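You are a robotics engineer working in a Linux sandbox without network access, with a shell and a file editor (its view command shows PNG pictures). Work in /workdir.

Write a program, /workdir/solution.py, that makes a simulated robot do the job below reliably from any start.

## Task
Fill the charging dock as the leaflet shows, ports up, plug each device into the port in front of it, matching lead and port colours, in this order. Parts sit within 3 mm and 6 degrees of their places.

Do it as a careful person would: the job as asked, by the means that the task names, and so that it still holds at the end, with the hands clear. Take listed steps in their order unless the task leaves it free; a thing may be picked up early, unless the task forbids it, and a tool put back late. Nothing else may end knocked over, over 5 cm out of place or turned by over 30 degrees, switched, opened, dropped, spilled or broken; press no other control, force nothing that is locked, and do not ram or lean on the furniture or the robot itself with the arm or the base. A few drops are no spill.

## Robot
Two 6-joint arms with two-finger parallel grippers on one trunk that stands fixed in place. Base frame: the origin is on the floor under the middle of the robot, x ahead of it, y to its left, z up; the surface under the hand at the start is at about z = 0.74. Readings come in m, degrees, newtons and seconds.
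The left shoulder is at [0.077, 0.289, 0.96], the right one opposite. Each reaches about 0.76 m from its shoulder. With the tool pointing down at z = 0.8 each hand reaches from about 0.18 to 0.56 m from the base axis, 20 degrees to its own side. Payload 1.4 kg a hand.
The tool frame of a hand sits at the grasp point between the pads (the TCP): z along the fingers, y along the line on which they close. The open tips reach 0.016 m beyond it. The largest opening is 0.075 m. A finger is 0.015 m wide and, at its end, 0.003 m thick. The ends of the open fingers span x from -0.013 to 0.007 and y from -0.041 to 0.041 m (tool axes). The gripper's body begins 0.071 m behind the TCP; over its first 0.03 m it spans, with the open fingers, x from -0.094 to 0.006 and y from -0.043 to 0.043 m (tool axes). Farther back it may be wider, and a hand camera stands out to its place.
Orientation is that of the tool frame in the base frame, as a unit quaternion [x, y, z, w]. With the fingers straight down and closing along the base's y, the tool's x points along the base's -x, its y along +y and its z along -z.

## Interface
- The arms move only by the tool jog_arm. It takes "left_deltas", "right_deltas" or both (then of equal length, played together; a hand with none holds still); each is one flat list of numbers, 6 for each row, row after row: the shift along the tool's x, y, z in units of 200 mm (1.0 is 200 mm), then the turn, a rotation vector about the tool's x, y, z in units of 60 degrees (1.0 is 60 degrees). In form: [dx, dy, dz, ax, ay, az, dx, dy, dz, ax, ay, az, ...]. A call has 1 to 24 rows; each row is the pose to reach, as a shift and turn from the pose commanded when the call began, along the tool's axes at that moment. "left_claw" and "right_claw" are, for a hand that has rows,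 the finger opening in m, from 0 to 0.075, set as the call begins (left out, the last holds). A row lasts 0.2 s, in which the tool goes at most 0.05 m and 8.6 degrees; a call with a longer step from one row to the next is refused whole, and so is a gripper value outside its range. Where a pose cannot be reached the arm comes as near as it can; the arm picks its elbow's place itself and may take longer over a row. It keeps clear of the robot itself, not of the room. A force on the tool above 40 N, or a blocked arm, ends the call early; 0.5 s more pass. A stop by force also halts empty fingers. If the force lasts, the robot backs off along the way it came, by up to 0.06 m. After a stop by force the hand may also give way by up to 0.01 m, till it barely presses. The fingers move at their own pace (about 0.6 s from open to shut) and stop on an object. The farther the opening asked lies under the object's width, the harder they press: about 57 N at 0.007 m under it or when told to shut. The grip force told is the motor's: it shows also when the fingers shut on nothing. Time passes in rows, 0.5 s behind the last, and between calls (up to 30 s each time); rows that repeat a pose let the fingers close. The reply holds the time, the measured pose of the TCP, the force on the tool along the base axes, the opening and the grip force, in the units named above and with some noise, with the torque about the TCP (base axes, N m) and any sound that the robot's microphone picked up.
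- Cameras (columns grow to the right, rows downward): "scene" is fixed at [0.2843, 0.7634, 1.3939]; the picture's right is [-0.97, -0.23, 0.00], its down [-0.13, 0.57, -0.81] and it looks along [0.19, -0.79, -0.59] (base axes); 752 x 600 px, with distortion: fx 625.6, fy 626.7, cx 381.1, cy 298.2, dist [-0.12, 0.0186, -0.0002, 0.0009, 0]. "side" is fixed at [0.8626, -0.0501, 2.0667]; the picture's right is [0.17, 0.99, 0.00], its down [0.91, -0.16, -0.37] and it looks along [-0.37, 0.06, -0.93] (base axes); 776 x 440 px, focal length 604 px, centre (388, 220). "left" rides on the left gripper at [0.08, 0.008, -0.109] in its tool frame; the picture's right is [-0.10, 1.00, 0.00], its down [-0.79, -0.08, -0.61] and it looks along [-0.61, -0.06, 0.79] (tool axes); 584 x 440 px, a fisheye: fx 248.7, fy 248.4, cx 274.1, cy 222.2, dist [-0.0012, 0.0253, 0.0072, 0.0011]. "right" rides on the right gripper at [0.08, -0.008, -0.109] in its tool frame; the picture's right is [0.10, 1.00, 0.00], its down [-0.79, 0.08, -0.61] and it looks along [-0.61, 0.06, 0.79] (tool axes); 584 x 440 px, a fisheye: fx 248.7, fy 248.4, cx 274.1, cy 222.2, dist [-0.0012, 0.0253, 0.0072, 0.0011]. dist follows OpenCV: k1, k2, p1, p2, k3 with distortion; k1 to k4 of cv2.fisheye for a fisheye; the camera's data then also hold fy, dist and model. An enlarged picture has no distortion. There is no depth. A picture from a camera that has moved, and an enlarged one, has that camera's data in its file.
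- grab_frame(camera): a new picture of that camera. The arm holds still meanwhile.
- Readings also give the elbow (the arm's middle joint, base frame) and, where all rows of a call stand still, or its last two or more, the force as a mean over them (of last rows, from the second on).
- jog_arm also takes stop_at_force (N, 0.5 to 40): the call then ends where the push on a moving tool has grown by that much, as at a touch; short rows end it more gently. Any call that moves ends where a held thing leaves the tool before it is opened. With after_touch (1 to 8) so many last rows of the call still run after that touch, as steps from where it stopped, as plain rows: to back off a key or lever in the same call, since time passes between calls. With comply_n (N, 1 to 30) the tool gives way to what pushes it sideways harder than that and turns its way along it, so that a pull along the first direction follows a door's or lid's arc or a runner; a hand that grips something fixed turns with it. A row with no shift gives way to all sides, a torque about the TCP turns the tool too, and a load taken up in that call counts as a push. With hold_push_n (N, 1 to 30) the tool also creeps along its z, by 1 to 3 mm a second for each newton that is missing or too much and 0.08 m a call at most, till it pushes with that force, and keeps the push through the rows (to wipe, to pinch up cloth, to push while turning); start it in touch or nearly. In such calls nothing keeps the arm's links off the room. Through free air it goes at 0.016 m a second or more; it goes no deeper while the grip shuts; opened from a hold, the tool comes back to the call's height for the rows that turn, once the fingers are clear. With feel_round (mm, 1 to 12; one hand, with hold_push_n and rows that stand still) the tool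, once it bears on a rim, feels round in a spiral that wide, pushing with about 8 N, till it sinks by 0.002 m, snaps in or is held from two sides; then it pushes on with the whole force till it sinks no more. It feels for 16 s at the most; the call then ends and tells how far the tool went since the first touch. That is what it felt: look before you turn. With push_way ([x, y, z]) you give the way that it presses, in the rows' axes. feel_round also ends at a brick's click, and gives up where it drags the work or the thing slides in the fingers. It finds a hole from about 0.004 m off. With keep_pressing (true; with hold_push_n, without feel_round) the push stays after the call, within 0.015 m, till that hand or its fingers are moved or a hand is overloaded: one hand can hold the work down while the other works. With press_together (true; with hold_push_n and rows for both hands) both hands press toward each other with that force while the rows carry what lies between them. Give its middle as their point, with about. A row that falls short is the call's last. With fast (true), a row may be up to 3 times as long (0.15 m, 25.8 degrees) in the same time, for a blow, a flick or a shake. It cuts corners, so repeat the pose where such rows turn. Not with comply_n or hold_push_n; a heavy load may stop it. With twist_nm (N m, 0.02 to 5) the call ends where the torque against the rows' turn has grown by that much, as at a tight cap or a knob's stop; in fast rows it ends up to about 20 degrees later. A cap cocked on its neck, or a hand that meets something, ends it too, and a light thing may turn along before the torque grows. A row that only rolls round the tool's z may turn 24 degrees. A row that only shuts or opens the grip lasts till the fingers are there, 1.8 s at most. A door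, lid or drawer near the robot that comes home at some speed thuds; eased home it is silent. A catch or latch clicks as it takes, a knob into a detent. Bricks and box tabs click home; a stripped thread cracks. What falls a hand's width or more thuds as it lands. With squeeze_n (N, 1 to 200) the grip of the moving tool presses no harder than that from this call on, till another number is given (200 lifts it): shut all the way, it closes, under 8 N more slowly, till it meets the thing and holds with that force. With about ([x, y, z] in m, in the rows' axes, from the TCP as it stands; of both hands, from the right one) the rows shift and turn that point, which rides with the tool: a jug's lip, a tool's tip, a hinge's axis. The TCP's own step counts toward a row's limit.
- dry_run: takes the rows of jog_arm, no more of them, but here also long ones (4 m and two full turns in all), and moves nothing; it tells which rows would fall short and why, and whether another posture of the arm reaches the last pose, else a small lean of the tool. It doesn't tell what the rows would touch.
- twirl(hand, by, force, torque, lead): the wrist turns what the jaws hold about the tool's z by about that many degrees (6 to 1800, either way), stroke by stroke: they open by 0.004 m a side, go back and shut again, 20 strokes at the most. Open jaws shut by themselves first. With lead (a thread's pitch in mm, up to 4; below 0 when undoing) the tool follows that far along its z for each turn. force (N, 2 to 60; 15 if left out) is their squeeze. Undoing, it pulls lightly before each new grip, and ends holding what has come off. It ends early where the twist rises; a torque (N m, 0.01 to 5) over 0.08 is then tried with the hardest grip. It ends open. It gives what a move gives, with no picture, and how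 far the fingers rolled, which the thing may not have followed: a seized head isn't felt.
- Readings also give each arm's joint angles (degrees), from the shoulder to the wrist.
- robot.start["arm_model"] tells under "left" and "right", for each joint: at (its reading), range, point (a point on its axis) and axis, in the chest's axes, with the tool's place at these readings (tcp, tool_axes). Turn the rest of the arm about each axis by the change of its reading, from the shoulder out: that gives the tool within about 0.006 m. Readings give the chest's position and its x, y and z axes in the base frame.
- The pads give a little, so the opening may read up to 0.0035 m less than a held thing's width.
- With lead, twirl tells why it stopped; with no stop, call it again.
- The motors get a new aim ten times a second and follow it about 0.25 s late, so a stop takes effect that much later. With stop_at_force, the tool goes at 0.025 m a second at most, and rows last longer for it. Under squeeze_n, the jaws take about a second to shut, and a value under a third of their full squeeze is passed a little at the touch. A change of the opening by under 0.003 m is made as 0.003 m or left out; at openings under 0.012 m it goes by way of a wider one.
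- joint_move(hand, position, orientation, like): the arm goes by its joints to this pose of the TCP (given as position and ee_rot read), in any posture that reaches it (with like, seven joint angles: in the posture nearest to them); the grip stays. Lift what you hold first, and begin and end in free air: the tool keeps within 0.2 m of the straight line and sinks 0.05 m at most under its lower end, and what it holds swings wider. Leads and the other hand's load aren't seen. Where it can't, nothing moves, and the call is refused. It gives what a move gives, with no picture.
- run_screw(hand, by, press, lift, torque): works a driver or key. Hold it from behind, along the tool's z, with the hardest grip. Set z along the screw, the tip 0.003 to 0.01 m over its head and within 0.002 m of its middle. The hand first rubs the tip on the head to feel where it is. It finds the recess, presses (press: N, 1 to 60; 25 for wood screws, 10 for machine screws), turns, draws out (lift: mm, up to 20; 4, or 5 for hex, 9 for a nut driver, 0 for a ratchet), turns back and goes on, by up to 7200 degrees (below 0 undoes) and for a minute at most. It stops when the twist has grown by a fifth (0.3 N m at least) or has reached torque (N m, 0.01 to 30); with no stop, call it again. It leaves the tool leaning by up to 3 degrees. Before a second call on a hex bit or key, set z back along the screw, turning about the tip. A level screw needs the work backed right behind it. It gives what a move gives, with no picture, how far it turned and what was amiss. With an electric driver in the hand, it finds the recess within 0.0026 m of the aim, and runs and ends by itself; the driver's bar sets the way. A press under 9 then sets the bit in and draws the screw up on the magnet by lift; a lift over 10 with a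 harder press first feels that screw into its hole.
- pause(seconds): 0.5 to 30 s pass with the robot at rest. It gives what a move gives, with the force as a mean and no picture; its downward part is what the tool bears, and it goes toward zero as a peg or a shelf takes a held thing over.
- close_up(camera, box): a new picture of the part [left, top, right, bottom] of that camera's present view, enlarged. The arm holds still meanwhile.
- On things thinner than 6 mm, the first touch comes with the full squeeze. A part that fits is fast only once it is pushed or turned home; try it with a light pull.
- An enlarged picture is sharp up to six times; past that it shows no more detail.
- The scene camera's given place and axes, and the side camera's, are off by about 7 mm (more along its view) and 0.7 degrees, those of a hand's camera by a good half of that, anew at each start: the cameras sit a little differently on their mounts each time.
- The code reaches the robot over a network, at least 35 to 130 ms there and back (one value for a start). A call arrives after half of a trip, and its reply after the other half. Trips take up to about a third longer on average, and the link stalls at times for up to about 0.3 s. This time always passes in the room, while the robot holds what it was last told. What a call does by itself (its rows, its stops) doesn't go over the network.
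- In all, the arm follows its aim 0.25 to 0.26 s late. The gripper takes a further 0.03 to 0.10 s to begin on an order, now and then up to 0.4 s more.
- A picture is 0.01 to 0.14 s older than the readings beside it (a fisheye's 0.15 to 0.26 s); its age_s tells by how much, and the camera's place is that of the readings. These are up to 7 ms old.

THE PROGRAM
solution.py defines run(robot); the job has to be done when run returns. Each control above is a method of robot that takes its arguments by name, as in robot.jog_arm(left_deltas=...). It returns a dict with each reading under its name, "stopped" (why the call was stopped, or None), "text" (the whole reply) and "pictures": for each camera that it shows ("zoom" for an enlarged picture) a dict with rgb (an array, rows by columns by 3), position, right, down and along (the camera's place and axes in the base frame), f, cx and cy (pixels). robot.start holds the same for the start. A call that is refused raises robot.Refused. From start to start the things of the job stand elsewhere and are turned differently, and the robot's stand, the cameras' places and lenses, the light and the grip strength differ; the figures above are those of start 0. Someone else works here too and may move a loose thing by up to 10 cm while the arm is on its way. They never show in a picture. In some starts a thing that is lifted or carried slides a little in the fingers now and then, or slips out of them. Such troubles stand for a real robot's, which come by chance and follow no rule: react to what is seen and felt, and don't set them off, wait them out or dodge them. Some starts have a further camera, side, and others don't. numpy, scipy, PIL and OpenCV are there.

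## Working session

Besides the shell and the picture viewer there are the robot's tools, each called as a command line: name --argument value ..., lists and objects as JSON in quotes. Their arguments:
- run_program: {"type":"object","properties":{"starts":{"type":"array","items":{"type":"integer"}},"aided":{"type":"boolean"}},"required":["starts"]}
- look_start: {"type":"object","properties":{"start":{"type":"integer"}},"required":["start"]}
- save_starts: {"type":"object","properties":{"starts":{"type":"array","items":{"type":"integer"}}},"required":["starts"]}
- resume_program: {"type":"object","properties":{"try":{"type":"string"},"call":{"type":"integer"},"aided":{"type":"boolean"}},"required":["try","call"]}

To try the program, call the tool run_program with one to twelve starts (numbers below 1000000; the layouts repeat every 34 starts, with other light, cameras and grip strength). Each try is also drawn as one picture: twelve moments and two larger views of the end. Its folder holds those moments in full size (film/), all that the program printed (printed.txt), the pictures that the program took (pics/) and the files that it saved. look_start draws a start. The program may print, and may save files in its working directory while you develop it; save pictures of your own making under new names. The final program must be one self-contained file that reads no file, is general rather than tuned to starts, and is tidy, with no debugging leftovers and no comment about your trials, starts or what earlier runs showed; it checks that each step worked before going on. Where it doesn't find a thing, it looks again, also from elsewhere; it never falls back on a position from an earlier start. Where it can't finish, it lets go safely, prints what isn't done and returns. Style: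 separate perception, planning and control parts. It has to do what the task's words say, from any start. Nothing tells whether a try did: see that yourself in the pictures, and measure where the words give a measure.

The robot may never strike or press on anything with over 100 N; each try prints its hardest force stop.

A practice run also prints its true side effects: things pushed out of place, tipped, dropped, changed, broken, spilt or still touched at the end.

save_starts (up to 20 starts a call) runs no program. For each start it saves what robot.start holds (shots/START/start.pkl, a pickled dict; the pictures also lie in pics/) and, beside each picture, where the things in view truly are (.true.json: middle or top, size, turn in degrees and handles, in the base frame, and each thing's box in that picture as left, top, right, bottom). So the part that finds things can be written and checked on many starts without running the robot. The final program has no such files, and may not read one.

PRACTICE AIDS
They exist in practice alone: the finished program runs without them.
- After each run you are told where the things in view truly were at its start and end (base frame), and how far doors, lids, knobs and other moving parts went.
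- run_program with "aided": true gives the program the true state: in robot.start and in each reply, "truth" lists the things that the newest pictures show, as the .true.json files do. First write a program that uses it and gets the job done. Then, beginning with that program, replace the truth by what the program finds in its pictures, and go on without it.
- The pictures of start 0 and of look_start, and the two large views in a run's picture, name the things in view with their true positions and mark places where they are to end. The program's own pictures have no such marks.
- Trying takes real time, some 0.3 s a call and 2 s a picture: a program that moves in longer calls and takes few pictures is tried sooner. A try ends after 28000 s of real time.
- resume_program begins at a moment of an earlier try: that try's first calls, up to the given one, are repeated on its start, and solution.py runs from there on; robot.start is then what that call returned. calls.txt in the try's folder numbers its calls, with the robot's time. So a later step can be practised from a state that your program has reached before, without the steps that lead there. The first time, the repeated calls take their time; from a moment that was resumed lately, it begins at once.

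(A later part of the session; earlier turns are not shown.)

```bash
cd /workdir && cat src/20_view.py src/30_dock.py src/32_fingers.py
```

```text
# ======================================================================
# Perception: pictures and edge fitting
# ======================================================================

class View:
    """A picture with its lens, and the camera's pose in the base frame."""

    def __init__(self, picture, table=None):
        self.rgb = picture["rgb"]
        self.height, self.width = self.rgb.shape[:2]
        self.focal = np.array([picture["f"], picture.get("fy", picture["f"])], float)
        self.centre = np.array([picture["cx"], picture["cy"]], float)
        self.lens = picture.get("model")
        self.dist = np.array(picture.get("dist", []), float)
        axes = np.array([picture["right"], picture["down"], picture["along"]], float).T
        self.told = pose(picture["position"], Rotation.from_matrix(axes).as_matrix())
        self.frame = self.told
        self.blockers = []
        self.image = cv2.GaussianBlur(self.rgb.astype(np.float32), (0, 0), 0.7)
        self.table = self.table_colour() if table is None else table
        colours = self.image[::5, ::5].reshape(-1, 3)
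        for _ in range(2):
            bare = likeness(colours / self.table, "table") > 0.5
            if bare.mean() > 0.12:
                self.table = np.median(colours[bare], axis=0)

    @property
    def eye(self):
        return self.frame[:3, 3]

    def pixels(self, points):
        """Pixels of points that are given in the camera's own axes."""
        points = np.asarray(points, float)
        side, depth = points[..., :2], points[..., 2:]
        if self.lens == "fisheye":
            radius = np.maximum(np.linalg.norm(side, axis=-1, keepdims=True), 1e-9)
            angle = np.arctan2(radius, depth)
            flat = side / radius * angle * np.polyval(np.r_[self.dist[::-1], 1], angle ** 2)
            return np.where(angle < 1.13, flat * self.focal + self.centre, -1e4)
        flat = side / np.maximum(depth, 1e-4)
        if self.lens:
            k1, k2, p1, p2, k3 = self.dist
            x, y = flat[..., 0], flat[..., 1]
            r2 = np.minimum(x * x + y * y, 1.5)
            gain = 1 + r2 * (k1 + r2 * (k2 + r2 * k3))
            flat = np.stack([x * gain + 2 * p1 * x * y + p2 * (r2 + 2 * x * x),
                             y * gain + p1 * (r2 + 2 * y * y) + 2 * p2 * x * y], -1)
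        return np.clip(flat * self.focal + self.centre, -1e4, 1e4)

    def project(self, points):
        return self.pixels(apply(inverse(self.frame), points))

    def rays(self, pixels):
        """Unit directions, in the base frame, of the lines of sight through pixels."""
        pixels = np.asarray(pixels, float).reshape(-1, 1, 2)
        matrix = np.array([[self.focal[0], 0, self.centre[0]], [0, self.focal[1], self.centre[1]], [0, 0, 1]])
        if self.lens == "fisheye":
            flat = cv2.fisheye.undistortPoints(pixels, matrix, self.dist)
        else:
            flat = cv2.undistortPoints(pixels, matrix, self.dist if self.lens else None)
        flat = flat.reshape(-1, 2)
        return unit(np.c_[flat, np.ones(len(flat))]) @ self.frame[:3, :3].T

    def on_level(self, pixels, z):
        rays = self.rays(pixels)
        return self.eye + rays * ((z - self.eye[2]) / np.minimum(rays[:, 2], -1e-3))[:, None]

    def shows(self, pixels, margin=2):
        u, v = pixels[..., 0], pixels[..., 1]
        return (u >= margin) & (v >= margin) & (u < self.width - 1 - margin) & (v < self.height - 1 - margin)

    def sees(self, points, others=()):
        """Whether points are in the picture, and hidden neither by the robot nor by other solids."""
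        return (self.shows(self.project(points)) & in_sight(self.eye, points, self.blockers)
                & in_sight(self.eye, points, others, -0.3 * MM))

    def box_around(self, points, margin):
        """The part of the picture that holds some points, no smaller than enlarging is worth."""
        pixels = self.project(points)
        pixels = pixels[pixels[:, 0] > -1e3]
        if not len(pixels):
            raise Setback("the camera looks the wrong way")
        size = np.array([self.width, self.height]) - 1
        low, high = np.clip(pixels.min(0) - margin, 0, size), np.clip(pixels.max(0) + margin, 0, size)
        half = np.maximum((high - low) / 2, 42)
        middle = np.clip((low + high) / 2, half, size - half)
        return [int(value) for value in np.r_[middle - half, middle + half]]

    def sample(self, pixels, layer=None):
        """Values of the picture, or of a layer of the same size, between pixels."""
        layer = self.image if layer is None else layer
        flat = pixels.reshape(-1, 2).astype(np.float32)
        padded = np.resize(flat, (len(flat) // 256 + 1, 256, 2))
        values = cv2.remap(layer, padded[..., 0], padded[..., 1], cv2.INTER_LINEAR)
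        values = values.reshape((-1,) + layer.shape[2:])[:len(flat)]
        return values.reshape(pixels.shape[:-1] + layer.shape[2:])

    def table_colour(self):
        """The commonest light colour among the pixels that look at the work area."""
        pixels = self.project(level_grid((0.2, 0.7), (-0.55, 0.5), TABLE_Z, 0.006))
        colours = self.sample(pixels[self.shows(pixels)])
        if len(colours) < 30:
            colours = self.image[::6, ::6].reshape(-1, 3)
        light = colours[colours[:, 1] > 0.6 * np.percentile(colours[:, 1], 90)]
        return np.maximum(np.median(light, axis=0), 1.0)


def level_grid(xs, ys, z, step):
    x, y = np.meshgrid(np.arange(*xs, step), np.arange(*ys, step), indexing="ij")
    return np.stack([x, y, np.full_like(x, z)], -1)


def likeness(ratios, name):
    """How much colours, as multiples of the table's, resemble a tint under some shading."""
    tint = TINTS[name]
    logs = np.log(np.maximum(ratios, 0.02) / tint.ratios)
    shade = logs.mean(-1)
    hue = np.sum((logs - shade[..., None]) ** 2, -1)
    return np.exp(-0.5 * (hue / tint.hue_spread ** 2 + (shade / tint.shade_spread) ** 2))


@dataclass
class Edges:
    """Points on edges, each with the edge's direction and a direction across it.

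    `contrast` is the change of colour to expect when crossing that way, zero if unknown.
    `inside` then names the tint that is left behind, if that is known. `inward` limits the
    search on that side, where another edge runs close by.
    """
    points: np.ndarray
    along: np.ndarray
    across: np.ndarray
    contrast: np.ndarray
    inside: np.ndarray
    inward: np.ndarray

    @staticmethod
    def line(start, end, across, inside="", outside="", step=2 * MM, inward=np.inf):
        start, end = np.asarray(start, float), np.asarray(end, float)
        count = max(3, int(np.linalg.norm(end - start) / step))
        points = start + (np.arange(count)[:, None] + 0.5) / count * (end - start)
        contrast = np.subtract(TINTS[outside].ratios, TINTS[inside].ratios) if outside else np.zeros(3)
        directions = (np.tile(unit(v), (count, 1)) for v in (end - start, across, contrast))
        return Edges(points, *directions, np.full(count, "" if outside else inside, "U12"), np.full(count, inward))

    @staticmethod
    def rectangle(centre, size, inside="", outside="", corner=MM, step=2 * MM):
        """The outline of a level rectangle, short of its corners."""
        sides = []
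        for (out, run), sign in itertools.product(((0, 1), (1, 0)), (-1, 1)):
            middle = np.asarray(centre, float) + sign * size[out] / 2 * np.eye(3)[out]
            half = (size[run] / 2 - corner) * np.eye(3)[run]
            sides.append(Edges.line(middle - half, middle + half, sign * np.eye(3)[out], inside, outside, step))
        return Edges.join(sides)

    @staticmethod
    def join(parts):
        return Edges(*(np.concatenate(column) for column in zip(*(vars(part).values() for part in parts))))

    def placed(self, frame):
        rotation = frame[:3, :3].T
        return replace(self, points=apply(frame, self.points), along=self.along @ rotation, across=self.across @ rotation)

    def __getitem__(self, chosen):
        return Edges(*(column[chosen] for column in vars(self).values()))


@dataclass
class Matches:
    """Where the edges of a model were found in one view."""
    view: View
    points: np.ndarray
    pixels: np.ndarray
    normals: np.ndarray
    weights: np.ndarray
    sought: int

    def errors(self, frame):
        return np.sum((self.view.project(apply(frame, self.points)) - self.pixels) * self.normals, -1)


def match_edges(view, edges, frame, reach, faintest=2.0):
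    """Looks across each edge of a model, up to `reach` metres either way, for a colour step."""
    to_camera = inverse(view.frame) @ frame
    points = apply(to_camera, edges.points)
    pixels = view.pixels(points)
    tangents = unit(view.pixels(apply(to_camera, edges.points + 0.2 * MM * edges.along)) - pixels)
    normals = tangents[:, ::-1] * [1, -1]
    outward = np.sum((view.pixels(apply(to_camera, edges.points + 0.2 * MM * edges.across)) - pixels) * normals, -1)
    normals = normals * np.where(outward < 0, -1, 1)[:, None]
    shown = view.shows(pixels, 4) & (points[:, 2] > 0.02) & in_sight(view.eye, apply(frame, edges.points), view.blockers)
    if not shown.any():
        return Matches(view, edges.points[shown], pixels[shown], normals[shown], np.zeros(0), 0)
    edges, pixels, tangents, normals = edges[shown], pixels[shown], tangents[shown], normals[shown]
    scale = view.focal[0] / np.median(np.linalg.norm(points[shown], axis=1))
    span = float(np.clip(reach * scale, 2.0, 70))
    offsets = np.arange(-np.ceil(span) - 1.5, np.ceil(span) + 1.6, 0.5)
    spots = pixels[:, None] + offsets[:, None] * normals[:, None]
    profile = sum(view.sample(spots + k * tangents[:, None]) for k in (-1.5, 0, 1.5)) / 3
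    slope = profile[:, 2:] - profile[:, :-2]
    known = np.any(edges.contrast != 0, axis=1)
    strength = np.where(known[:, None], np.einsum("nkc,nc->nk", slope, edges.contrast),
                        np.linalg.norm(slope, axis=-1))
    strength = strength * (view.shows(spots[:, 2:], 2) & view.shows(spots[:, :-2], 2))
    before, middle, after = strength[:, :-2], strength[:, 1:-1], strength[:, 2:]
    offsets = offsets[2:-2]
    peaks = (middle >= before) & (middle > after) & (middle > faintest) & (offsets > -1.5 - scale * edges.inward[:, None])
    merit = peaks * np.sqrt(np.maximum(middle, 0)) * np.exp(-0.5 * (offsets / (0.8 * span)) ** 2)
    for name in set(edges.inside) - {""}:
        own = edges.inside == name
        like = np.pad(likeness(profile[own] / view.table, name), ((0, 0), (3, 3)), "edge")
        merit[own] *= 0.1 + like[:, :-10] * (1 - 0.7 * like[:, 10:])
    rows, best = np.arange(len(merit)), merit.argmax(1)
    found = merit[rows, best] > 0
    before, middle, after = before[rows, best], middle[rows, best], after[rows, best]
    offset = offsets[best] + 0.25 * (before - after) / np.minimum(before - 2 * middle + after, -1e-6)
    weights = np.clip(middle / 8.0, 0.2, 1.0)
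    return Matches(view, edges.points[found], (pixels + offset[:, None] * normals)[found],
                   normals[found], weights[found], len(found))


@dataclass
class Fit:
    """A fitted pose, the information on its nudges, and how well the edges bear it out."""
    frame: np.ndarray
    information: np.ndarray
    support: float
    count: int

    def spread(self):
        """Largest standard deviation of the position, in metres."""
        covariance = np.linalg.inv(self.information + 1e-3 * np.eye(6))
        return float(np.sqrt(np.linalg.eigvalsh(covariance[:3, :3])[-1]))


def fit_pose(views, model, guess, prior, reaches, start=None, edge_noise=1.8):
    """Moves a model from its guessed pose onto the edges of the views.

    `model(view, frame)` gives the edges to expect, `prior` the standard deviations of the
    guess along its own axes, `reaches` the search width of each round in metres.
    """
    frame = guess if start is None else start
    steps = np.diag([1e-5] * 3 + [1e-4] * 3)
    stiffness = np.diag(1 / np.asarray(prior) ** 2)
    for reach in reaches:
        found = [match_edges(view, model(view, frame), frame, reach) for view in views]
        weights = np.concatenate([m.weights for m in found])
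        if len(weights) < 8:
            return Fit(frame, np.zeros((6, 6)), 0.0, 0)
        widths = np.concatenate([np.full(len(m.weights), reach * m.view.focal[0] / np.linalg.norm(
            m.view.eye - frame[:3, 3])) for m in found])
        for share in (0.6, 0.35, 0.2, 0.12):
            errors = np.concatenate([m.errors(frame) for m in found])
            slopes = np.stack([(np.concatenate([m.errors(nudged(frame, s)) for m in found]) - errors) / s.sum()
                               for s in steps], 1)
            trust = weights / (1 + (errors / np.maximum(share * widths, 0.7)) ** 2) ** 2 / edge_noise ** 2
            information = slopes.T @ (slopes * trust[:, None])
            pull = stiffness @ gap(frame, guess) - slopes.T @ (trust * errors)
            frame = nudged(frame, np.linalg.solve(information + stiffness, pull))
    close = np.abs(np.concatenate([m.errors(frame) for m in found])) < np.maximum(0.15 * widths, 1.0)
    return Fit(frame, information, close.sum() / sum(m.sought for m in found), int(close.sum()))



def outline(block, eye, count=16):
    """The silhouette of a block with rounded edges, for an eye given in the block's part frame."""
    inner, sides = block.size / 2 - block.rounding, []
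    for run, signs in itertools.product(range(3), itertools.product((-1, 1), repeat=2)):
        along, corner = np.eye(3)[run], np.roll(np.r_[0, signs], run)
        middle = block.centre + corner * inner
        across = unit(np.cross(along, eye - middle))
        across = across * np.sign(across @ corner)
        if np.all(across * corner >= 0):
            face = np.sum(block.size * np.abs(across) * ((eye - middle) * corner < 0))
            middle, half = middle + block.rounding * across, along * (inner[run] - 0.3 * MM)
            sides.append(Edges.line(middle - half, middle + half, across, block.tint,
                                    step=2 * (inner[run] - 0.3 * MM) / count, inward=face / 2))
    return Edges.join(sides)


def shape_edges(shape, view, frame, others=()):
    """The edges of a part that a view should show, with other solids standing around."""
    eye = apply(inverse(frame), view.eye)
    parts = []
    for block in shape.blocks:
        edges = outline(block, eye)
        rest = [other.solid() for other in shape.blocks if other is not block]
        parts.append(edges[in_sight(eye, edges.points, rest, 0.0)])
    if shape.has_port and eye[2] > shape.size[2] + 10 * MM:
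        parts.append(Edges.rectangle(shape.size[2] * Z, SOCKET_RIM, corner=0.7 * MM, step=MM))
    edges = Edges.join(parts)
    return edges[in_sight(view.eye, apply(frame, edges.points), others, -0.5 * MM)]

# ======================================================================
# Perception: the dock
# ======================================================================

def dock_edges():
    parts = [Edges.rectangle((0, 0, 0), DOCK_SIZE, corner=2 * MM, step=5 * MM)]
    for y in SLOT_Y:
        parts.append(Edges.rectangle((ROW_X, y, 0), SLOT_SIZE, "hole", "dock", MM, 4 * MM))
    for y, size, colour in zip(BAY_Y, POCKET_SIZES, COLOURS):
        parts.append(Edges.rectangle((ROW_X, y, 0), size, "hole", "dock", MM, 4 * MM))
        parts.append(Edges.rectangle((PORT_X, y, 0), (30 * MM, 36 * MM), colour, "dock", 5.5 * MM))
        parts.append(Edges.rectangle((PORT_X, y, 0), (20 * MM, 26 * MM), "dock", colour, 1.5 * MM))
    return Edges.join(parts)


def rack_edges():
    top = RACK.size[2] * Z
    parts = [Edges.rectangle(top, RACK.size, corner=2 * MM, step=5 * MM)]
    for slot, size in zip(RACK_SLOTS, [(61, 11.5)] + [(58, 7)] * 5):
        parts.append(Edges.rectangle(top + slot[1, 3] * Y, np.array(size) * MM, "hole", "wood", MM, 3 * MM))
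    return Edges.join(parts)


DOCK_EDGES, RACK_EDGES = dock_edges(), rack_edges()


def search_dock(view, rise=0.0):
    """Slides the pattern of the port rings over a level view; gives a score and a pose."""
    step, top = 2 * MM, TABLE_Z + DOCK_SIZE[2] + rise
    grid = level_grid((0.15, 0.85), (-0.55, 0.4), top, step)
    pixels = view.project(grid)
    ratios = view.sample(pixels) / view.table
    shown = view.shows(pixels)
    layers = {name: likeness(ratios, name) * shown for name in ("red", "blue", "yellow")}
    layers["white"] = np.clip(ratios.min(-1) - 0.4, 0, 0.6) * shown
    layers["dock"] = likeness(ratios, "dock") * shown
    ring = np.array([(x, y) for x in (-12.5, 12.5) for y in (-12, -4, 4, 12)]
                    + [(x, y) for x in (-6, 6) for y in (-15.5, 15.5)]) * MM
    around = np.array([(-21, 0), (21, 0), (0, -27), (0, 27), (-6, -7), (6, 7)]) * MM
    size = np.array(grid.shape[:2]) - 160

    def mean_at(name, spots, yaw):
        cells = np.rint(spots @ turn(Z, yaw)[:2, :2].T / step).astype(int) + 80
        return sum(layers[name][i:i + size[0], j:j + size[1]] for i, j in cells) / len(cells)

    best = (0.0, None)
    for yaw in np.arange(-45, 46, 3.0):
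        score = sum(np.sqrt(mean_at(name, ring + (PORT_X, y), yaw) * mean_at("dock", around + (PORT_X, y), yaw))
                    * (0.4 if name == "white" else 1.0) for name, y in zip(COLOURS, BAY_Y))
        i, j = np.unravel_index(score.argmax(), score.shape)
        if score[i, j] > best[0]:
            best = (float(score[i, j]), flat_pose(*grid[i + 80, j + 80], yaw))
    return best



def finger_edges(opening):
    """The outline of the fingers as their own camera sees it, in the tool frame."""
    strokes = [([(4.7, 0.1, 15.3), (-5.1, 0, 14.95), (-17.7, 0, 0.9), (-34.7, 1.15, -18)], -Y),
               ([(5.8, 2.9, 15), (6, 7.65, -12.4), (6.2, 14.9, -30)], Y),
               ([(5.4, 0.25, 14.93), (6.2, 2.4, 15.15)], Z)]
    parts = []
    for (corners, across), mirror in itertools.product(strokes, ((1, 1, 1), (1, -1, 1))):
        corners = (np.array(corners) * MM + opening / 2 * Y) * mirror
        for start, end in zip(corners, corners[1:]):
            trim = 0.1 * (end - start)
            parts.append(Edges.line(start + trim, end - trim, across * mirror, "finger", "table",
                                    np.linalg.norm(end - start) / 14))
    return Edges.join(parts)
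```

```bash
cd /workdir && cat src/34_search.py src/36_fit.py src/40_scene.py src/50_kin.py src/52_calib.py
```

```text
# ======================================================================
# Perception: searching for a part by its colour and silhouette
# ======================================================================

STANDING = np.eye(3)[None]
LYING = np.array([turn(X, 90), turn(Y, 90)])


class Evidence:
    """How much each pixel of a view looks like a tint, and how far the sight is free there.

    `solids` stand in the way, and so may anything of the `veils` tints. `alike` are known things
    of the same tint, which tell nothing new.
    """
    COARSE = 4

    def __init__(self, view, tint, solids, alike=(), veils=()):
        self.view = view
        ratios = cv2.GaussianBlur(view.image, (0, 0), 0.6) / view.table
        own = likeness(ratios, tint)
        self.layer = (own / (own + likeness(ratios, "table") + 0.12)).astype(np.float32)
        columns, rows = np.meshgrid(np.arange(0, view.width + self.COARSE, self.COARSE),
                                    np.arange(0, view.height + self.COARSE, self.COARSE))
        ahead = view.eye + view.rays(np.stack([columns, rows], -1))
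        depth = np.min([solid.entry(view.eye, ahead) for solid in [*view.blockers, *solids]], 0, initial=9.0)
        for solid in alike:
            depth[solid.entry(view.eye, ahead, MM) <= depth + 3 * MM] = 0
        coarse = view.sample(np.stack([columns, rows], -1).reshape(-1, 2)) / view.table
        for veil in veils:
            depth[likeness(coarse, veil) > 0.25 + likeness(coarse, "table")] = 0
        self.depth = ndimage.minimum_filter(depth.reshape(rows.shape), 2).astype(np.float32)

    def read(self, points, layer=None):
        """The layer's values at points, and whether they are in sight."""
        pixels = self.view.project(points)
        free = self.view.sample(pixels / self.COARSE, self.depth) + 4 * MM
        seen = self.view.shows(pixels) & (np.linalg.norm(points - self.view.eye, axis=-1) < free)
        return self.view.sample(pixels, self.layer if layer is None else layer), seen

    def girth(self, points):
        """The radius of the largest ball around each point that would show the tint all over."""
        inside = cv2.distanceTransform((self.layer > 0.45).astype(np.uint8), cv2.DIST_L2, 3)
        radius, seen = self.read(points, inside)
        return radius * np.linalg.norm(points - self.view.eye, axis=-1) / self.view.focal[0], seen


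def agreement(shape, frames, evidence, margin):
    """How well the views bear out a part at each of a stack of poses, from below 0 up to 1."""
    block, axes = shape.body, frames[:, :3, :3].swapaxes(1, 2)
    centres, half = apply(frames, block.centre[None]), block.size / 2 - 0.3 * block.rounding
    core = apply(frames, block.centre + np.vstack([CUBE * (0.5, 0.3, 0.7), [(0, 0, 0)]]) * block.size)
    spots = apply(frames, shape.marks[:, :3])
    stations = np.array([-0.75, -0.25, 0.25, 0.75])[:, None] * (axes * half[:, None])[:, :, None, None]
    total, weight = np.zeros(len(frames)), np.full(len(frames), 0.25)
    for witness in evidence:
        sight = centres - witness.view.eye
        distance = np.linalg.norm(sight, axis=-1)
        across = np.cross(axes, unit(sight))
        lengths = np.linalg.norm(across, axis=-1) * np.sqrt(half)
        lengths = (lengths / lengths.sum(1, keepdims=True) / 8)[:, :, None, None]
        across = unit(across)
        corners = (np.sign(across @ axes.swapaxes(1, 2)) * (1 - np.eye(3)) * half) @ axes
        sides = np.array([-1, 1])[:, None, None]
        rim = centres[:, None, None] + stations + sides * corners[:, :, None, None]
        step = np.maximum(margin, 1.3 * distance / witness.view.focal[0])[..., None, None, None]
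        step = step * sides * across[:, :, None, None]
        (inner, inner_seen), (outer, outer_seen) = witness.read(rim - step), witness.read(rim + step)
        seen = lengths * (inner_seen & outer_seen)
        filled, core_seen = witness.read(core)
        marked, marks_seen = witness.read(spots)
        total += np.sum(seen * (inner - outer), axis=(1, 2, 3)) - 0.5 * np.mean(core_seen * np.maximum(0.75 - filled, 0), 1)
        total -= 0.07 * np.sum(marks_seen * np.maximum(np.abs(marked - shape.marks[:, 3]) - 0.25, 0), 1)
        weight += 0.85 * seen.sum(axis=(1, 2, 3)) + 0.15 * core_seen.mean(1)
    return total / weight


def blobs(shape, evidence, low, high, count):
    """Points in a box where the views agree on a lump of the part's colour and thickness."""
    thickness, widest = np.sort(shape.body.size)[:2]
    step = np.clip(thickness / 2, 3.5 * MM, 8 * MM)
    grid = np.stack(np.meshgrid(*(np.arange(a, b, step) for a, b in zip(low, high)), indexing="ij"), -1)
    votes, voters = np.zeros(grid.shape[:3]), np.full(grid.shape[:3], 0.7)
    for witness in evidence:
        radius, seen = witness.girth(grid)
        votes += seen * (np.minimum(radius / (0.38 * thickness), 1) ** 2 * (radius < 0.8 * widest) - 0.3 * (radius == 0))
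        voters += seen
    votes = ndimage.gaussian_filter(votes / voters, 0.8)
    peaks = (votes == ndimage.maximum_filter(votes, int(shape.body.size[2] / step * 0.6) | 1)) & (votes > 0.1)
    return grid[peaks][np.argsort(-votes[peaks])[:count]]


def evolve(shape, frames, evidence, freedom, random):
    """Breeds poses toward the best agreement. `freedom` tells which of the base's six axes may change."""
    size = shape.body.size
    for share in (1.0, 0.7, 0.5, 0.35, 0.25, 0.17, 0.1, 0.06):
        margin = np.clip(share * 0.12 * size.max(), 0.05 * size.max(), 0.45 * size.min())
        scores = agreement(shape, frames, evidence, margin)
        best = np.argsort(-scores)[:max(4, int(24 * share))]
        parents = frames[np.resize(best, 160)]
        steps = random.normal(size=(160, 6)) * freedom * share * np.r_[[0.2 * size.max()] * 3, [0.45] * 3]
        steps *= random.random((160, 6)) < 0.6
        steps[:len(best)] = 0
        middles = apply(parents, shape.body.centre[None])[:, 0] + steps[:, :3]
        frames = pose(middles, spin(steps[:, 3:]) @ parents[:, :3, :3]) @ pose(-shape.body.centre)
    return float(scores[best[0]]), frames[0]


def resting(shape, stance, middles, yaws, level=TABLE_Z):
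    """Poses of a part that rests on a level in a stance, with its middle above given points."""
    height = np.abs(stance[2]) @ shape.body.size / 2
    middles = np.asarray(middles) * (1, 1, 0) + (level + height) * Z
    return pose(middles, turn(Z, yaws) @ stance) @ pose(-shape.body.centre)


def search(shape, evidence, low, high, stances, tumbling=False, count=5):
    """Likely poses of a part in a box, each with its agreement and whether it rests flat, the best first."""
    random, size, broods = np.random.default_rng(0), shape.body.size, []
    for blob in blobs(shape, evidence, low, high, 4 * count):
        scatter = blob + random.normal(size=(300, 3)) * 0.12 * size.max()
        for stance in stances:
            if blob[2] < TABLE_Z + np.abs(stance[2]) @ size + 12 * MM:
                broods.append((resting(shape, stance, scatter, random.uniform(0, 360, 300)), True))
        if tumbling:
            broods.append((pose(scatter, Rotation.random(300, random_state=random).as_matrix()) @ pose(-shape.body.centre), False))
    broods.sort(key=lambda brood: -agreement(shape, brood[0], evidence, 0.45 * size.min()).max())
    found = []
    for flat in (True, False):
        for frames in [frames for frames, rests in broods if rests == flat][:count]:
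            score, frame = evolve(shape, frames, evidence, np.array([1, 1, 0, 0, 0, 1]) if flat else np.ones(6), random)
            found.append((score + 0.03 * flat, frame, flat))
    return sorted(found, key=lambda entry: -entry[0])


# ======================================================================
# Perception: measuring a part whose pose is roughly known
# ======================================================================

FINE_REACHES = (4 * MM, 3 * MM, 2 * MM, 1.2 * MM, 0.8 * MM)


def fit_part(views, shape, guess, pivot, prior, others, reaches=FINE_REACHES):
    """Fits a part's edges. `prior` tells how far it may shift and turn along the axes of the `pivot` frame."""
    inside = inverse(pivot) @ guess
    fit = fit_pose(views, lambda view, frame: shape_edges(shape, view, frame @ inside, others).placed(inside),
                   pivot, prior, reaches)
    carry = adjoint(inside)
    return Fit(fit.frame @ inside, carry.T @ fit.information @ carry, fit.support, fit.count)


def fit_resting(views, shape, guess, others, shift_mm=6.0, lean_degrees=0.7, reaches=(7 * MM, *FINE_REACHES)):
    """Fits a part that may have moved on its support."""
    prior = spreads([shift_mm, shift_mm, 0.7 + lean_degrees / 2], [lean_degrees, lean_degrees, shift_mm])
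    return fit_part(views, shape, guess, pose(apply(guess, shape.body.centre)), prior, others, reaches)


def colour_share(views, shape, frame, others):
    """How much of what the views show of a part's place has the part's colour."""
    block = shape.body
    points = apply(frame, block.centre + lattice(*[(-0.3, -0.1, 0.1, 0.3)] * 3) * block.size)
    ratios = np.vstack([view.sample(view.project(points[view.sees(points, others)])) / view.table for view in views])
    return float(np.mean(likeness(ratios, block.tint) > 0.08 + likeness(ratios, "table"))) if len(ratios) else 0.0


def anchor(view, edges, others, shift_mm):
    """Moves a view so that edges of known place show where they belong. Gives that move, if it worked."""
    edges = edges[view.sees(edges.points, others)]
    if len(edges.points) < 25:
        return None
    middle = pose(edges.points.mean(0))
    model = edges.placed(inverse(middle))
    fit = fit_pose([view], lambda *_: model, middle, spreads(shift_mm, 0.15 * shift_mm), (2.2 * shift_mm * MM, *FINE_REACHES))
    print("   anchor", round(fit.support, 2), fit.count, gap(middle, fit.frame) * U)
    if fit.support < 0.45:
        return None
    move = middle @ inverse(fit.frame)
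    view.frame = move @ view.frame
    return move


# ======================================================================
# Perception: what is known of the table
# ======================================================================

UNEXPLORED = Solid.box(pose((0.5, 0, 0.81)), (0.64, 1.2, 0.15))
TABLE_AREA = np.array([(0.17, -0.66), (0.8, 0.62)])


@dataclass(eq=False)
class Place:
    """Where a part can be left: on the table, or `depth` deep in its `host`. A deep place without one is in the dock."""
    frame: np.ndarray
    depth: float = 0.0
    host: "Part" = None
    fee: float = 0.0


@dataclass(eq=False)
class Part:
    """A loose thing. It has no frame while it is lost or held, and no place unless it was left in one."""
    shape: Shape
    frame: np.ndarray = None
    place: Place = None

    @property
    def middle(self):
        return apply(self.frame, self.shape.body.centre)

    @property
    def depth(self):
        return self.place.depth if self.place else 0.0

    @property
    def solid(self):
        return self.shape.solid(self.frame)


class Scene:
    """The dock and the parts, in a base frame that is pinned to the dock."""

    def __init__(self):
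        self.dock, self.slots, self.pockets, self.ports, self.rack_slots = None, [], [], [], []
        self.rack = Part(RACK)
        self.dividers = [Part(DIVIDER) for _ in SLOT_Y]
        self.devices = [Part(shape) for shape in DEVICES]
        self.wide_plugs = [Part(shape) for shape in WIDE_PLUGS]
        self.narrow_plugs = [Part(shape) for shape in NARROW_PLUGS]
        self.parts = [self.rack, *self.dividers, *self.devices, *self.wide_plugs, *self.narrow_plugs]
        self.cells = level_grid(*TABLE_AREA.T, TABLE_Z, 4 * MM)
        self.bare = np.zeros(self.cells.shape[:2], bool)

    def set_dock(self, frame):
        self.dock = frame
        self.slots, self.pockets, self.ports = (
            [Place(frame @ pose((x, y, -depth)), depth) for y in ys]
            for x, ys, depth in ((ROW_X, SLOT_Y, POCKET_DEPTH), (ROW_X, BAY_Y, POCKET_DEPTH), (PORT_X, BAY_Y, WIDE_PLUGS[0].tip)))

    def set_rack(self, frame):
        self.rack.frame = frame
        self.rack_slots = [Place(frame @ slot, RACK.size[2] - slot[2, 3], self.rack) for slot in RACK_SLOTS]

    def empty(self, places):
        return [place for place in places if not any(part.place is place for part in self.parts)]

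    def solids(self, *without):
        """Everything of known place, but for some parts."""
        solids = [part.solid for part in self.parts if part.frame is not None and part not in without]
        if self.dock is not None:
            solids.append(Solid.box(self.dock @ pose(-DOCK_SIZE[2] / 2 * Z), DOCK_SIZE))
        return solids + ROBOT_STAND

    def obstacles(self, *without):
        """What an arm has to keep clear of: while a tall part is missing, that is the whole table."""
        missing = any(part.frame is None for part in self.devices if part not in without)
        return self.solids(*without) + [UNEXPLORED] * missing

    def landmarks(self, place, view):
        """The edges of what a deep place is in."""
        host = place.host
        if host is None:
            return DOCK_EDGES.placed(self.dock)
        edges = shape_edges(host.shape, view, host.frame)
        return (Edges.join([edges, RACK_EDGES]) if host is self.rack else edges).placed(host.frame)

    def note_bare(self, view):
        """Keeps track of where nothing lies on the table."""
        ratios = cv2.GaussianBlur(view.image, (0, 0), 0.8) / view.table
        other = np.max([likeness(ratios, name) for name in (*COLOURS, "black")], 0)
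        bare = view.sample(view.project(self.cells), (other < 0.1 + 1.5 * likeness(ratios, "table")).astype(np.float32))
        seen = view.sees(self.cells, self.solids())
        self.bare[seen] = bare[seen] > 0.5

    def free_spots(self, part, room):
        """Points of the table with nothing else within some distance."""
        free = self.bare.copy()
        if part.frame is not None:
            free |= part.solid.distance(self.cells + 3 * MM * Z) < 8 * MM
        for solid in self.solids(part):
            free &= solid.distance(self.cells + 3 * MM * Z) > 6 * MM
        spots = ndimage.distance_transform_edt(np.pad(free, 1), 4 * MM)[1:-1, 1:-1] > room
        return self.cells[::7, ::7][spots[::7, ::7]]


# ======================================================================
# Planning: the arm's kinematics
# ======================================================================

JOINTS = [0, 1, 3, 4, 5, 6]
DOWN = np.diag([-1.0, 1.0, -1.0])


def hand_rotation(yaw=0.0, tilt=0.0):
    """Fingers down and camera toward the robot, then tilted fingers-forward, then yawed."""
    return turn(Z, yaw) @ turn(-Y, tilt) @ DOWN


class Chain:
    """Forward and inverse kinematics of one arm. Angles are in degrees."""

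    def __init__(self, model, chest):
        self.home = np.array(model["at"])[JOINTS]
        self.limits = np.array(model["range"])[JOINTS]
        self.points = apply(chest, np.array(model["point"])[JOINTS])
        self.axes = unit(np.array(model["axis"])[JOINTS] @ chest[:3, :3].T)
        self.tool = chest @ pose(model["tcp"], Rotation.from_matrix(np.array(model["tool_axes"]).T).as_matrix())
        self.twists = pose(np.cross(self.points, self.axes), cross_matrix(self.axes)) - np.diag([0, 0, 0, 1])
        self.side = np.sign(self.points[0, 1])
        base, shoulder, elbow, wrist, knuckle, flange = self.points
        crossing = flange + self.axes[5] * np.dot(knuckle - flange, self.axes[5])
        self.crossing = np.r_[apply(inverse(self.tool), crossing), 1]
        self.root = np.r_[base[:2], shoulder[2]]
        self.lengths = np.linalg.norm([shoulder - self.root, elbow - shoulder, wrist - elbow, crossing - wrist], axis=1)
        self.zero = np.zeros(6)
        self.zero = self.home - self.solve(self.tool)[0]

    def links(self, angles):
        """Points and axes of the joints, and the pose of the tool."""
        changes = np.radians(angles - self.home)[..., None, None]
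        steps = np.eye(4) + np.sin(changes) * self.twists + (1 - np.cos(changes)) * (self.twists @ self.twists)
        frames = np.stack(list(itertools.accumulate(np.moveaxis(steps, -3, 0), np.matmul)), -3)
        points = dot(frames[..., :3, :3], self.points[:, None]) + frames[..., :3, 3]
        return points, dot(frames[..., :3, :3], self.axes[:, None]), frames[..., 5, :, :] @ self.tool

    def forward(self, angles):
        return self.links(angles)[2]

    def solve(self, tool):
        """Joint angles for a tool pose, and how many metres are left before the arm is stretched."""
        offset, upper, lower, drop = self.lengths
        crossing = (tool @ self.crossing)[..., :3] - self.root
        bearing = np.arctan2(crossing[..., 1], crossing[..., 0])
        out = unit(crossing * (1, 1, 0))
        tool_x, tool_y, tool_z = (tool[..., :3, k] for k in range(3))
        pitch = np.arctan2(dot(tool_z, out), tool_z[..., 2]) % (2 * np.pi)
        swing = np.arcsin(np.clip(dot(tool_z, np.cross(Z, out)), -1, 1))
        hinge = np.cos(pitch)[..., None] * out - np.sin(pitch)[..., None] * Z
        roll = np.arctan2(dot(hinge, tool_y), dot(hinge, tool_x))
        far = dot(crossing, out) - offset - drop * np.sin(pitch)
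        high = crossing[..., 2] - drop * np.cos(pitch)
        span = np.hypot(far, high)
        bend = np.arccos(np.clip((span ** 2 - upper ** 2 - lower ** 2) / (2 * upper * lower), -1, 1))
        lean = np.arctan2(far, high) - np.arctan2(lower * np.sin(bend), upper + lower * np.cos(bend))
        angles = [-self.side * bearing, lean, bend, pitch - lean - bend, self.side * swing, self.side * roll]
        return np.degrees(np.stack(angles, -1)) + self.zero, upper + lower - span

    def slack(self, tool):
        """Room to the nearest limit: degrees of a joint, or millimetres of stretch."""
        angles, spare = self.solve(tool)
        return np.minimum(np.minimum(angles - self.limits[:, 0], self.limits[:, 1] - angles).min(-1), spare / MM)


def chains_of(start):
    chest = pose(start["chest position"], Rotation.from_matrix(np.array(start["chest axes"]).T).as_matrix())
    return {hand: Chain(start["arm_model"][hand], chest) for hand in ("left", "right")}


class Calibration:
    """Learns, from sightings of the dock, where a hand truly is for a given reading.

    It estimates the seat of the camera, the seat of the arm, and each joint's zero and sag.
    """

    PRIOR = np.r_[spreads(4, 0.45), spreads(8, [1.0, 1.2, 0.5]), np.radians([0.8, 0.8, 1.2, 2, 2, 2.5]),
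                  np.radians([1e-3, 0.1, 0.2, 0.4, 0.8, 0.5])]
    WOBBLE = spreads(0.45, 0.1)
    LINK_MIDDLES = np.array([[0, 0.5, 0.5, 0, 0, 0], [0, 0, 0.5, 0.5, 0, 0], [0, 0, 0, 0, 1, 0]])
    HAND_MIDDLES = np.array([(-0.044, 0, -0.16), (-0.04, 0, -0.1)])
    BORNE = np.triu(np.ones((6, 5)), -1) * [1.0, 0.9, 0.45, 0.4, 0.6]

    def __init__(self, chain, nominal_mount):
        self.chain, self.nominal_mount = chain, nominal_mount
        self.values = np.zeros(len(self.PRIOR))
        self.covariance = np.diag(self.PRIOR ** 2)
        self.sightings, self.seats = [], []

    @property
    def mount(self):
        """The camera's pose in the tool frame."""
        return nudged(self.nominal_mount, self.values[:6])

    def posture(self, reading):
        """The joint angles behind a reading, and the torques that the arm's weight puts on them."""
        angles = self.chain.solve(reading)[0]
        points, axes, tool = self.chain.links(angles)
        places = np.concatenate([self.LINK_MIDDLES @ points, apply(tool, self.HAND_MIDDLES)], -2)
        levers = np.cross(places[..., None, :, :] - points[..., None, :], -9.81 * Z)
        torques = dot(dot(levers, axes[..., None, :]), self.BORNE)
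        return angles, torques, inverse(tool) @ reading

    def bent(self, posture):
        """Points and axes of the joints, and the pose of the tool, as they truly are."""
        angles, torques, remainder = posture
        root = pose(self.chain.root)
        seat = nudged(root, self.values[6:12]) @ inverse(root)
        points, axes, tool = self.chain.links(angles + np.degrees(self.values[12:18] + self.values[18:] * torques))
        return apply(seat, points), axes @ seat[:3, :3].T, seat @ tool @ remainder

    def true_tool(self, reading):
        return self.bent(self.posture(reading))[2]

    def reading_for(self, tool):
        reading = tool
        for _ in range(3):
            reading = reading @ inverse(self.true_tool(reading)) @ tool
        return reading

    def camera_and_slopes(self, posture):
        points, axes, tool = self.bent(posture)
        camera = tool @ self.mount
        joints = np.vstack([np.cross(axes, camera[:3, 3] - points) @ camera[:3, :3], axes @ camera[:3, :3]])
        joints = np.hstack([joints[:6], joints[6:]]).T
        return camera, np.hstack([np.eye(6), adjoint(inverse(camera) @ pose(self.chain.root)), joints, joints * posture[1]])

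    def add_sighting(self, reading, camera, dock, information):
        """Takes in a camera pose that was measured against the dock."""
        carry = adjoint(inverse(camera) @ dock)
        noise = carry @ np.linalg.inv(information + np.diag(spreads(100, 30) ** -2)) @ carry.T
        self.sightings.append((self.posture(reading), camera, np.linalg.inv(noise + np.diag(self.WOBBLE ** 2))))
        self.refit(3 if len(self.sightings) < 8 else 1)

    def add_seat(self, mount, information):
        """Takes in a camera seat that was measured against the fingers."""
        self.seats.append((mount, information))
        self.refit(2)

    def refit(self, rounds):
        for _ in range(rounds):
            normal = np.diag(self.PRIOR ** -2.0)
            pull = -normal @ self.values
            for mount, information in self.seats:
                normal[:6, :6] += information
                pull[:6] += information @ gap(self.mount, mount)
            for posture, measured, information in self.sightings:
                camera, slopes = self.camera_and_slopes(posture)
                error = gap(camera, measured)
                expected = np.linalg.inv(information) + slopes @ self.covariance @ slopes.T
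                trust = 1 / (1 + (error @ np.linalg.solve(expected, error) / 40) ** 2)
                normal += trust * slopes.T @ information @ slopes
                pull += trust * slopes.T @ information @ error
            self.values = self.values + np.linalg.solve(normal, pull)
        self.covariance = np.linalg.inv(normal)
```

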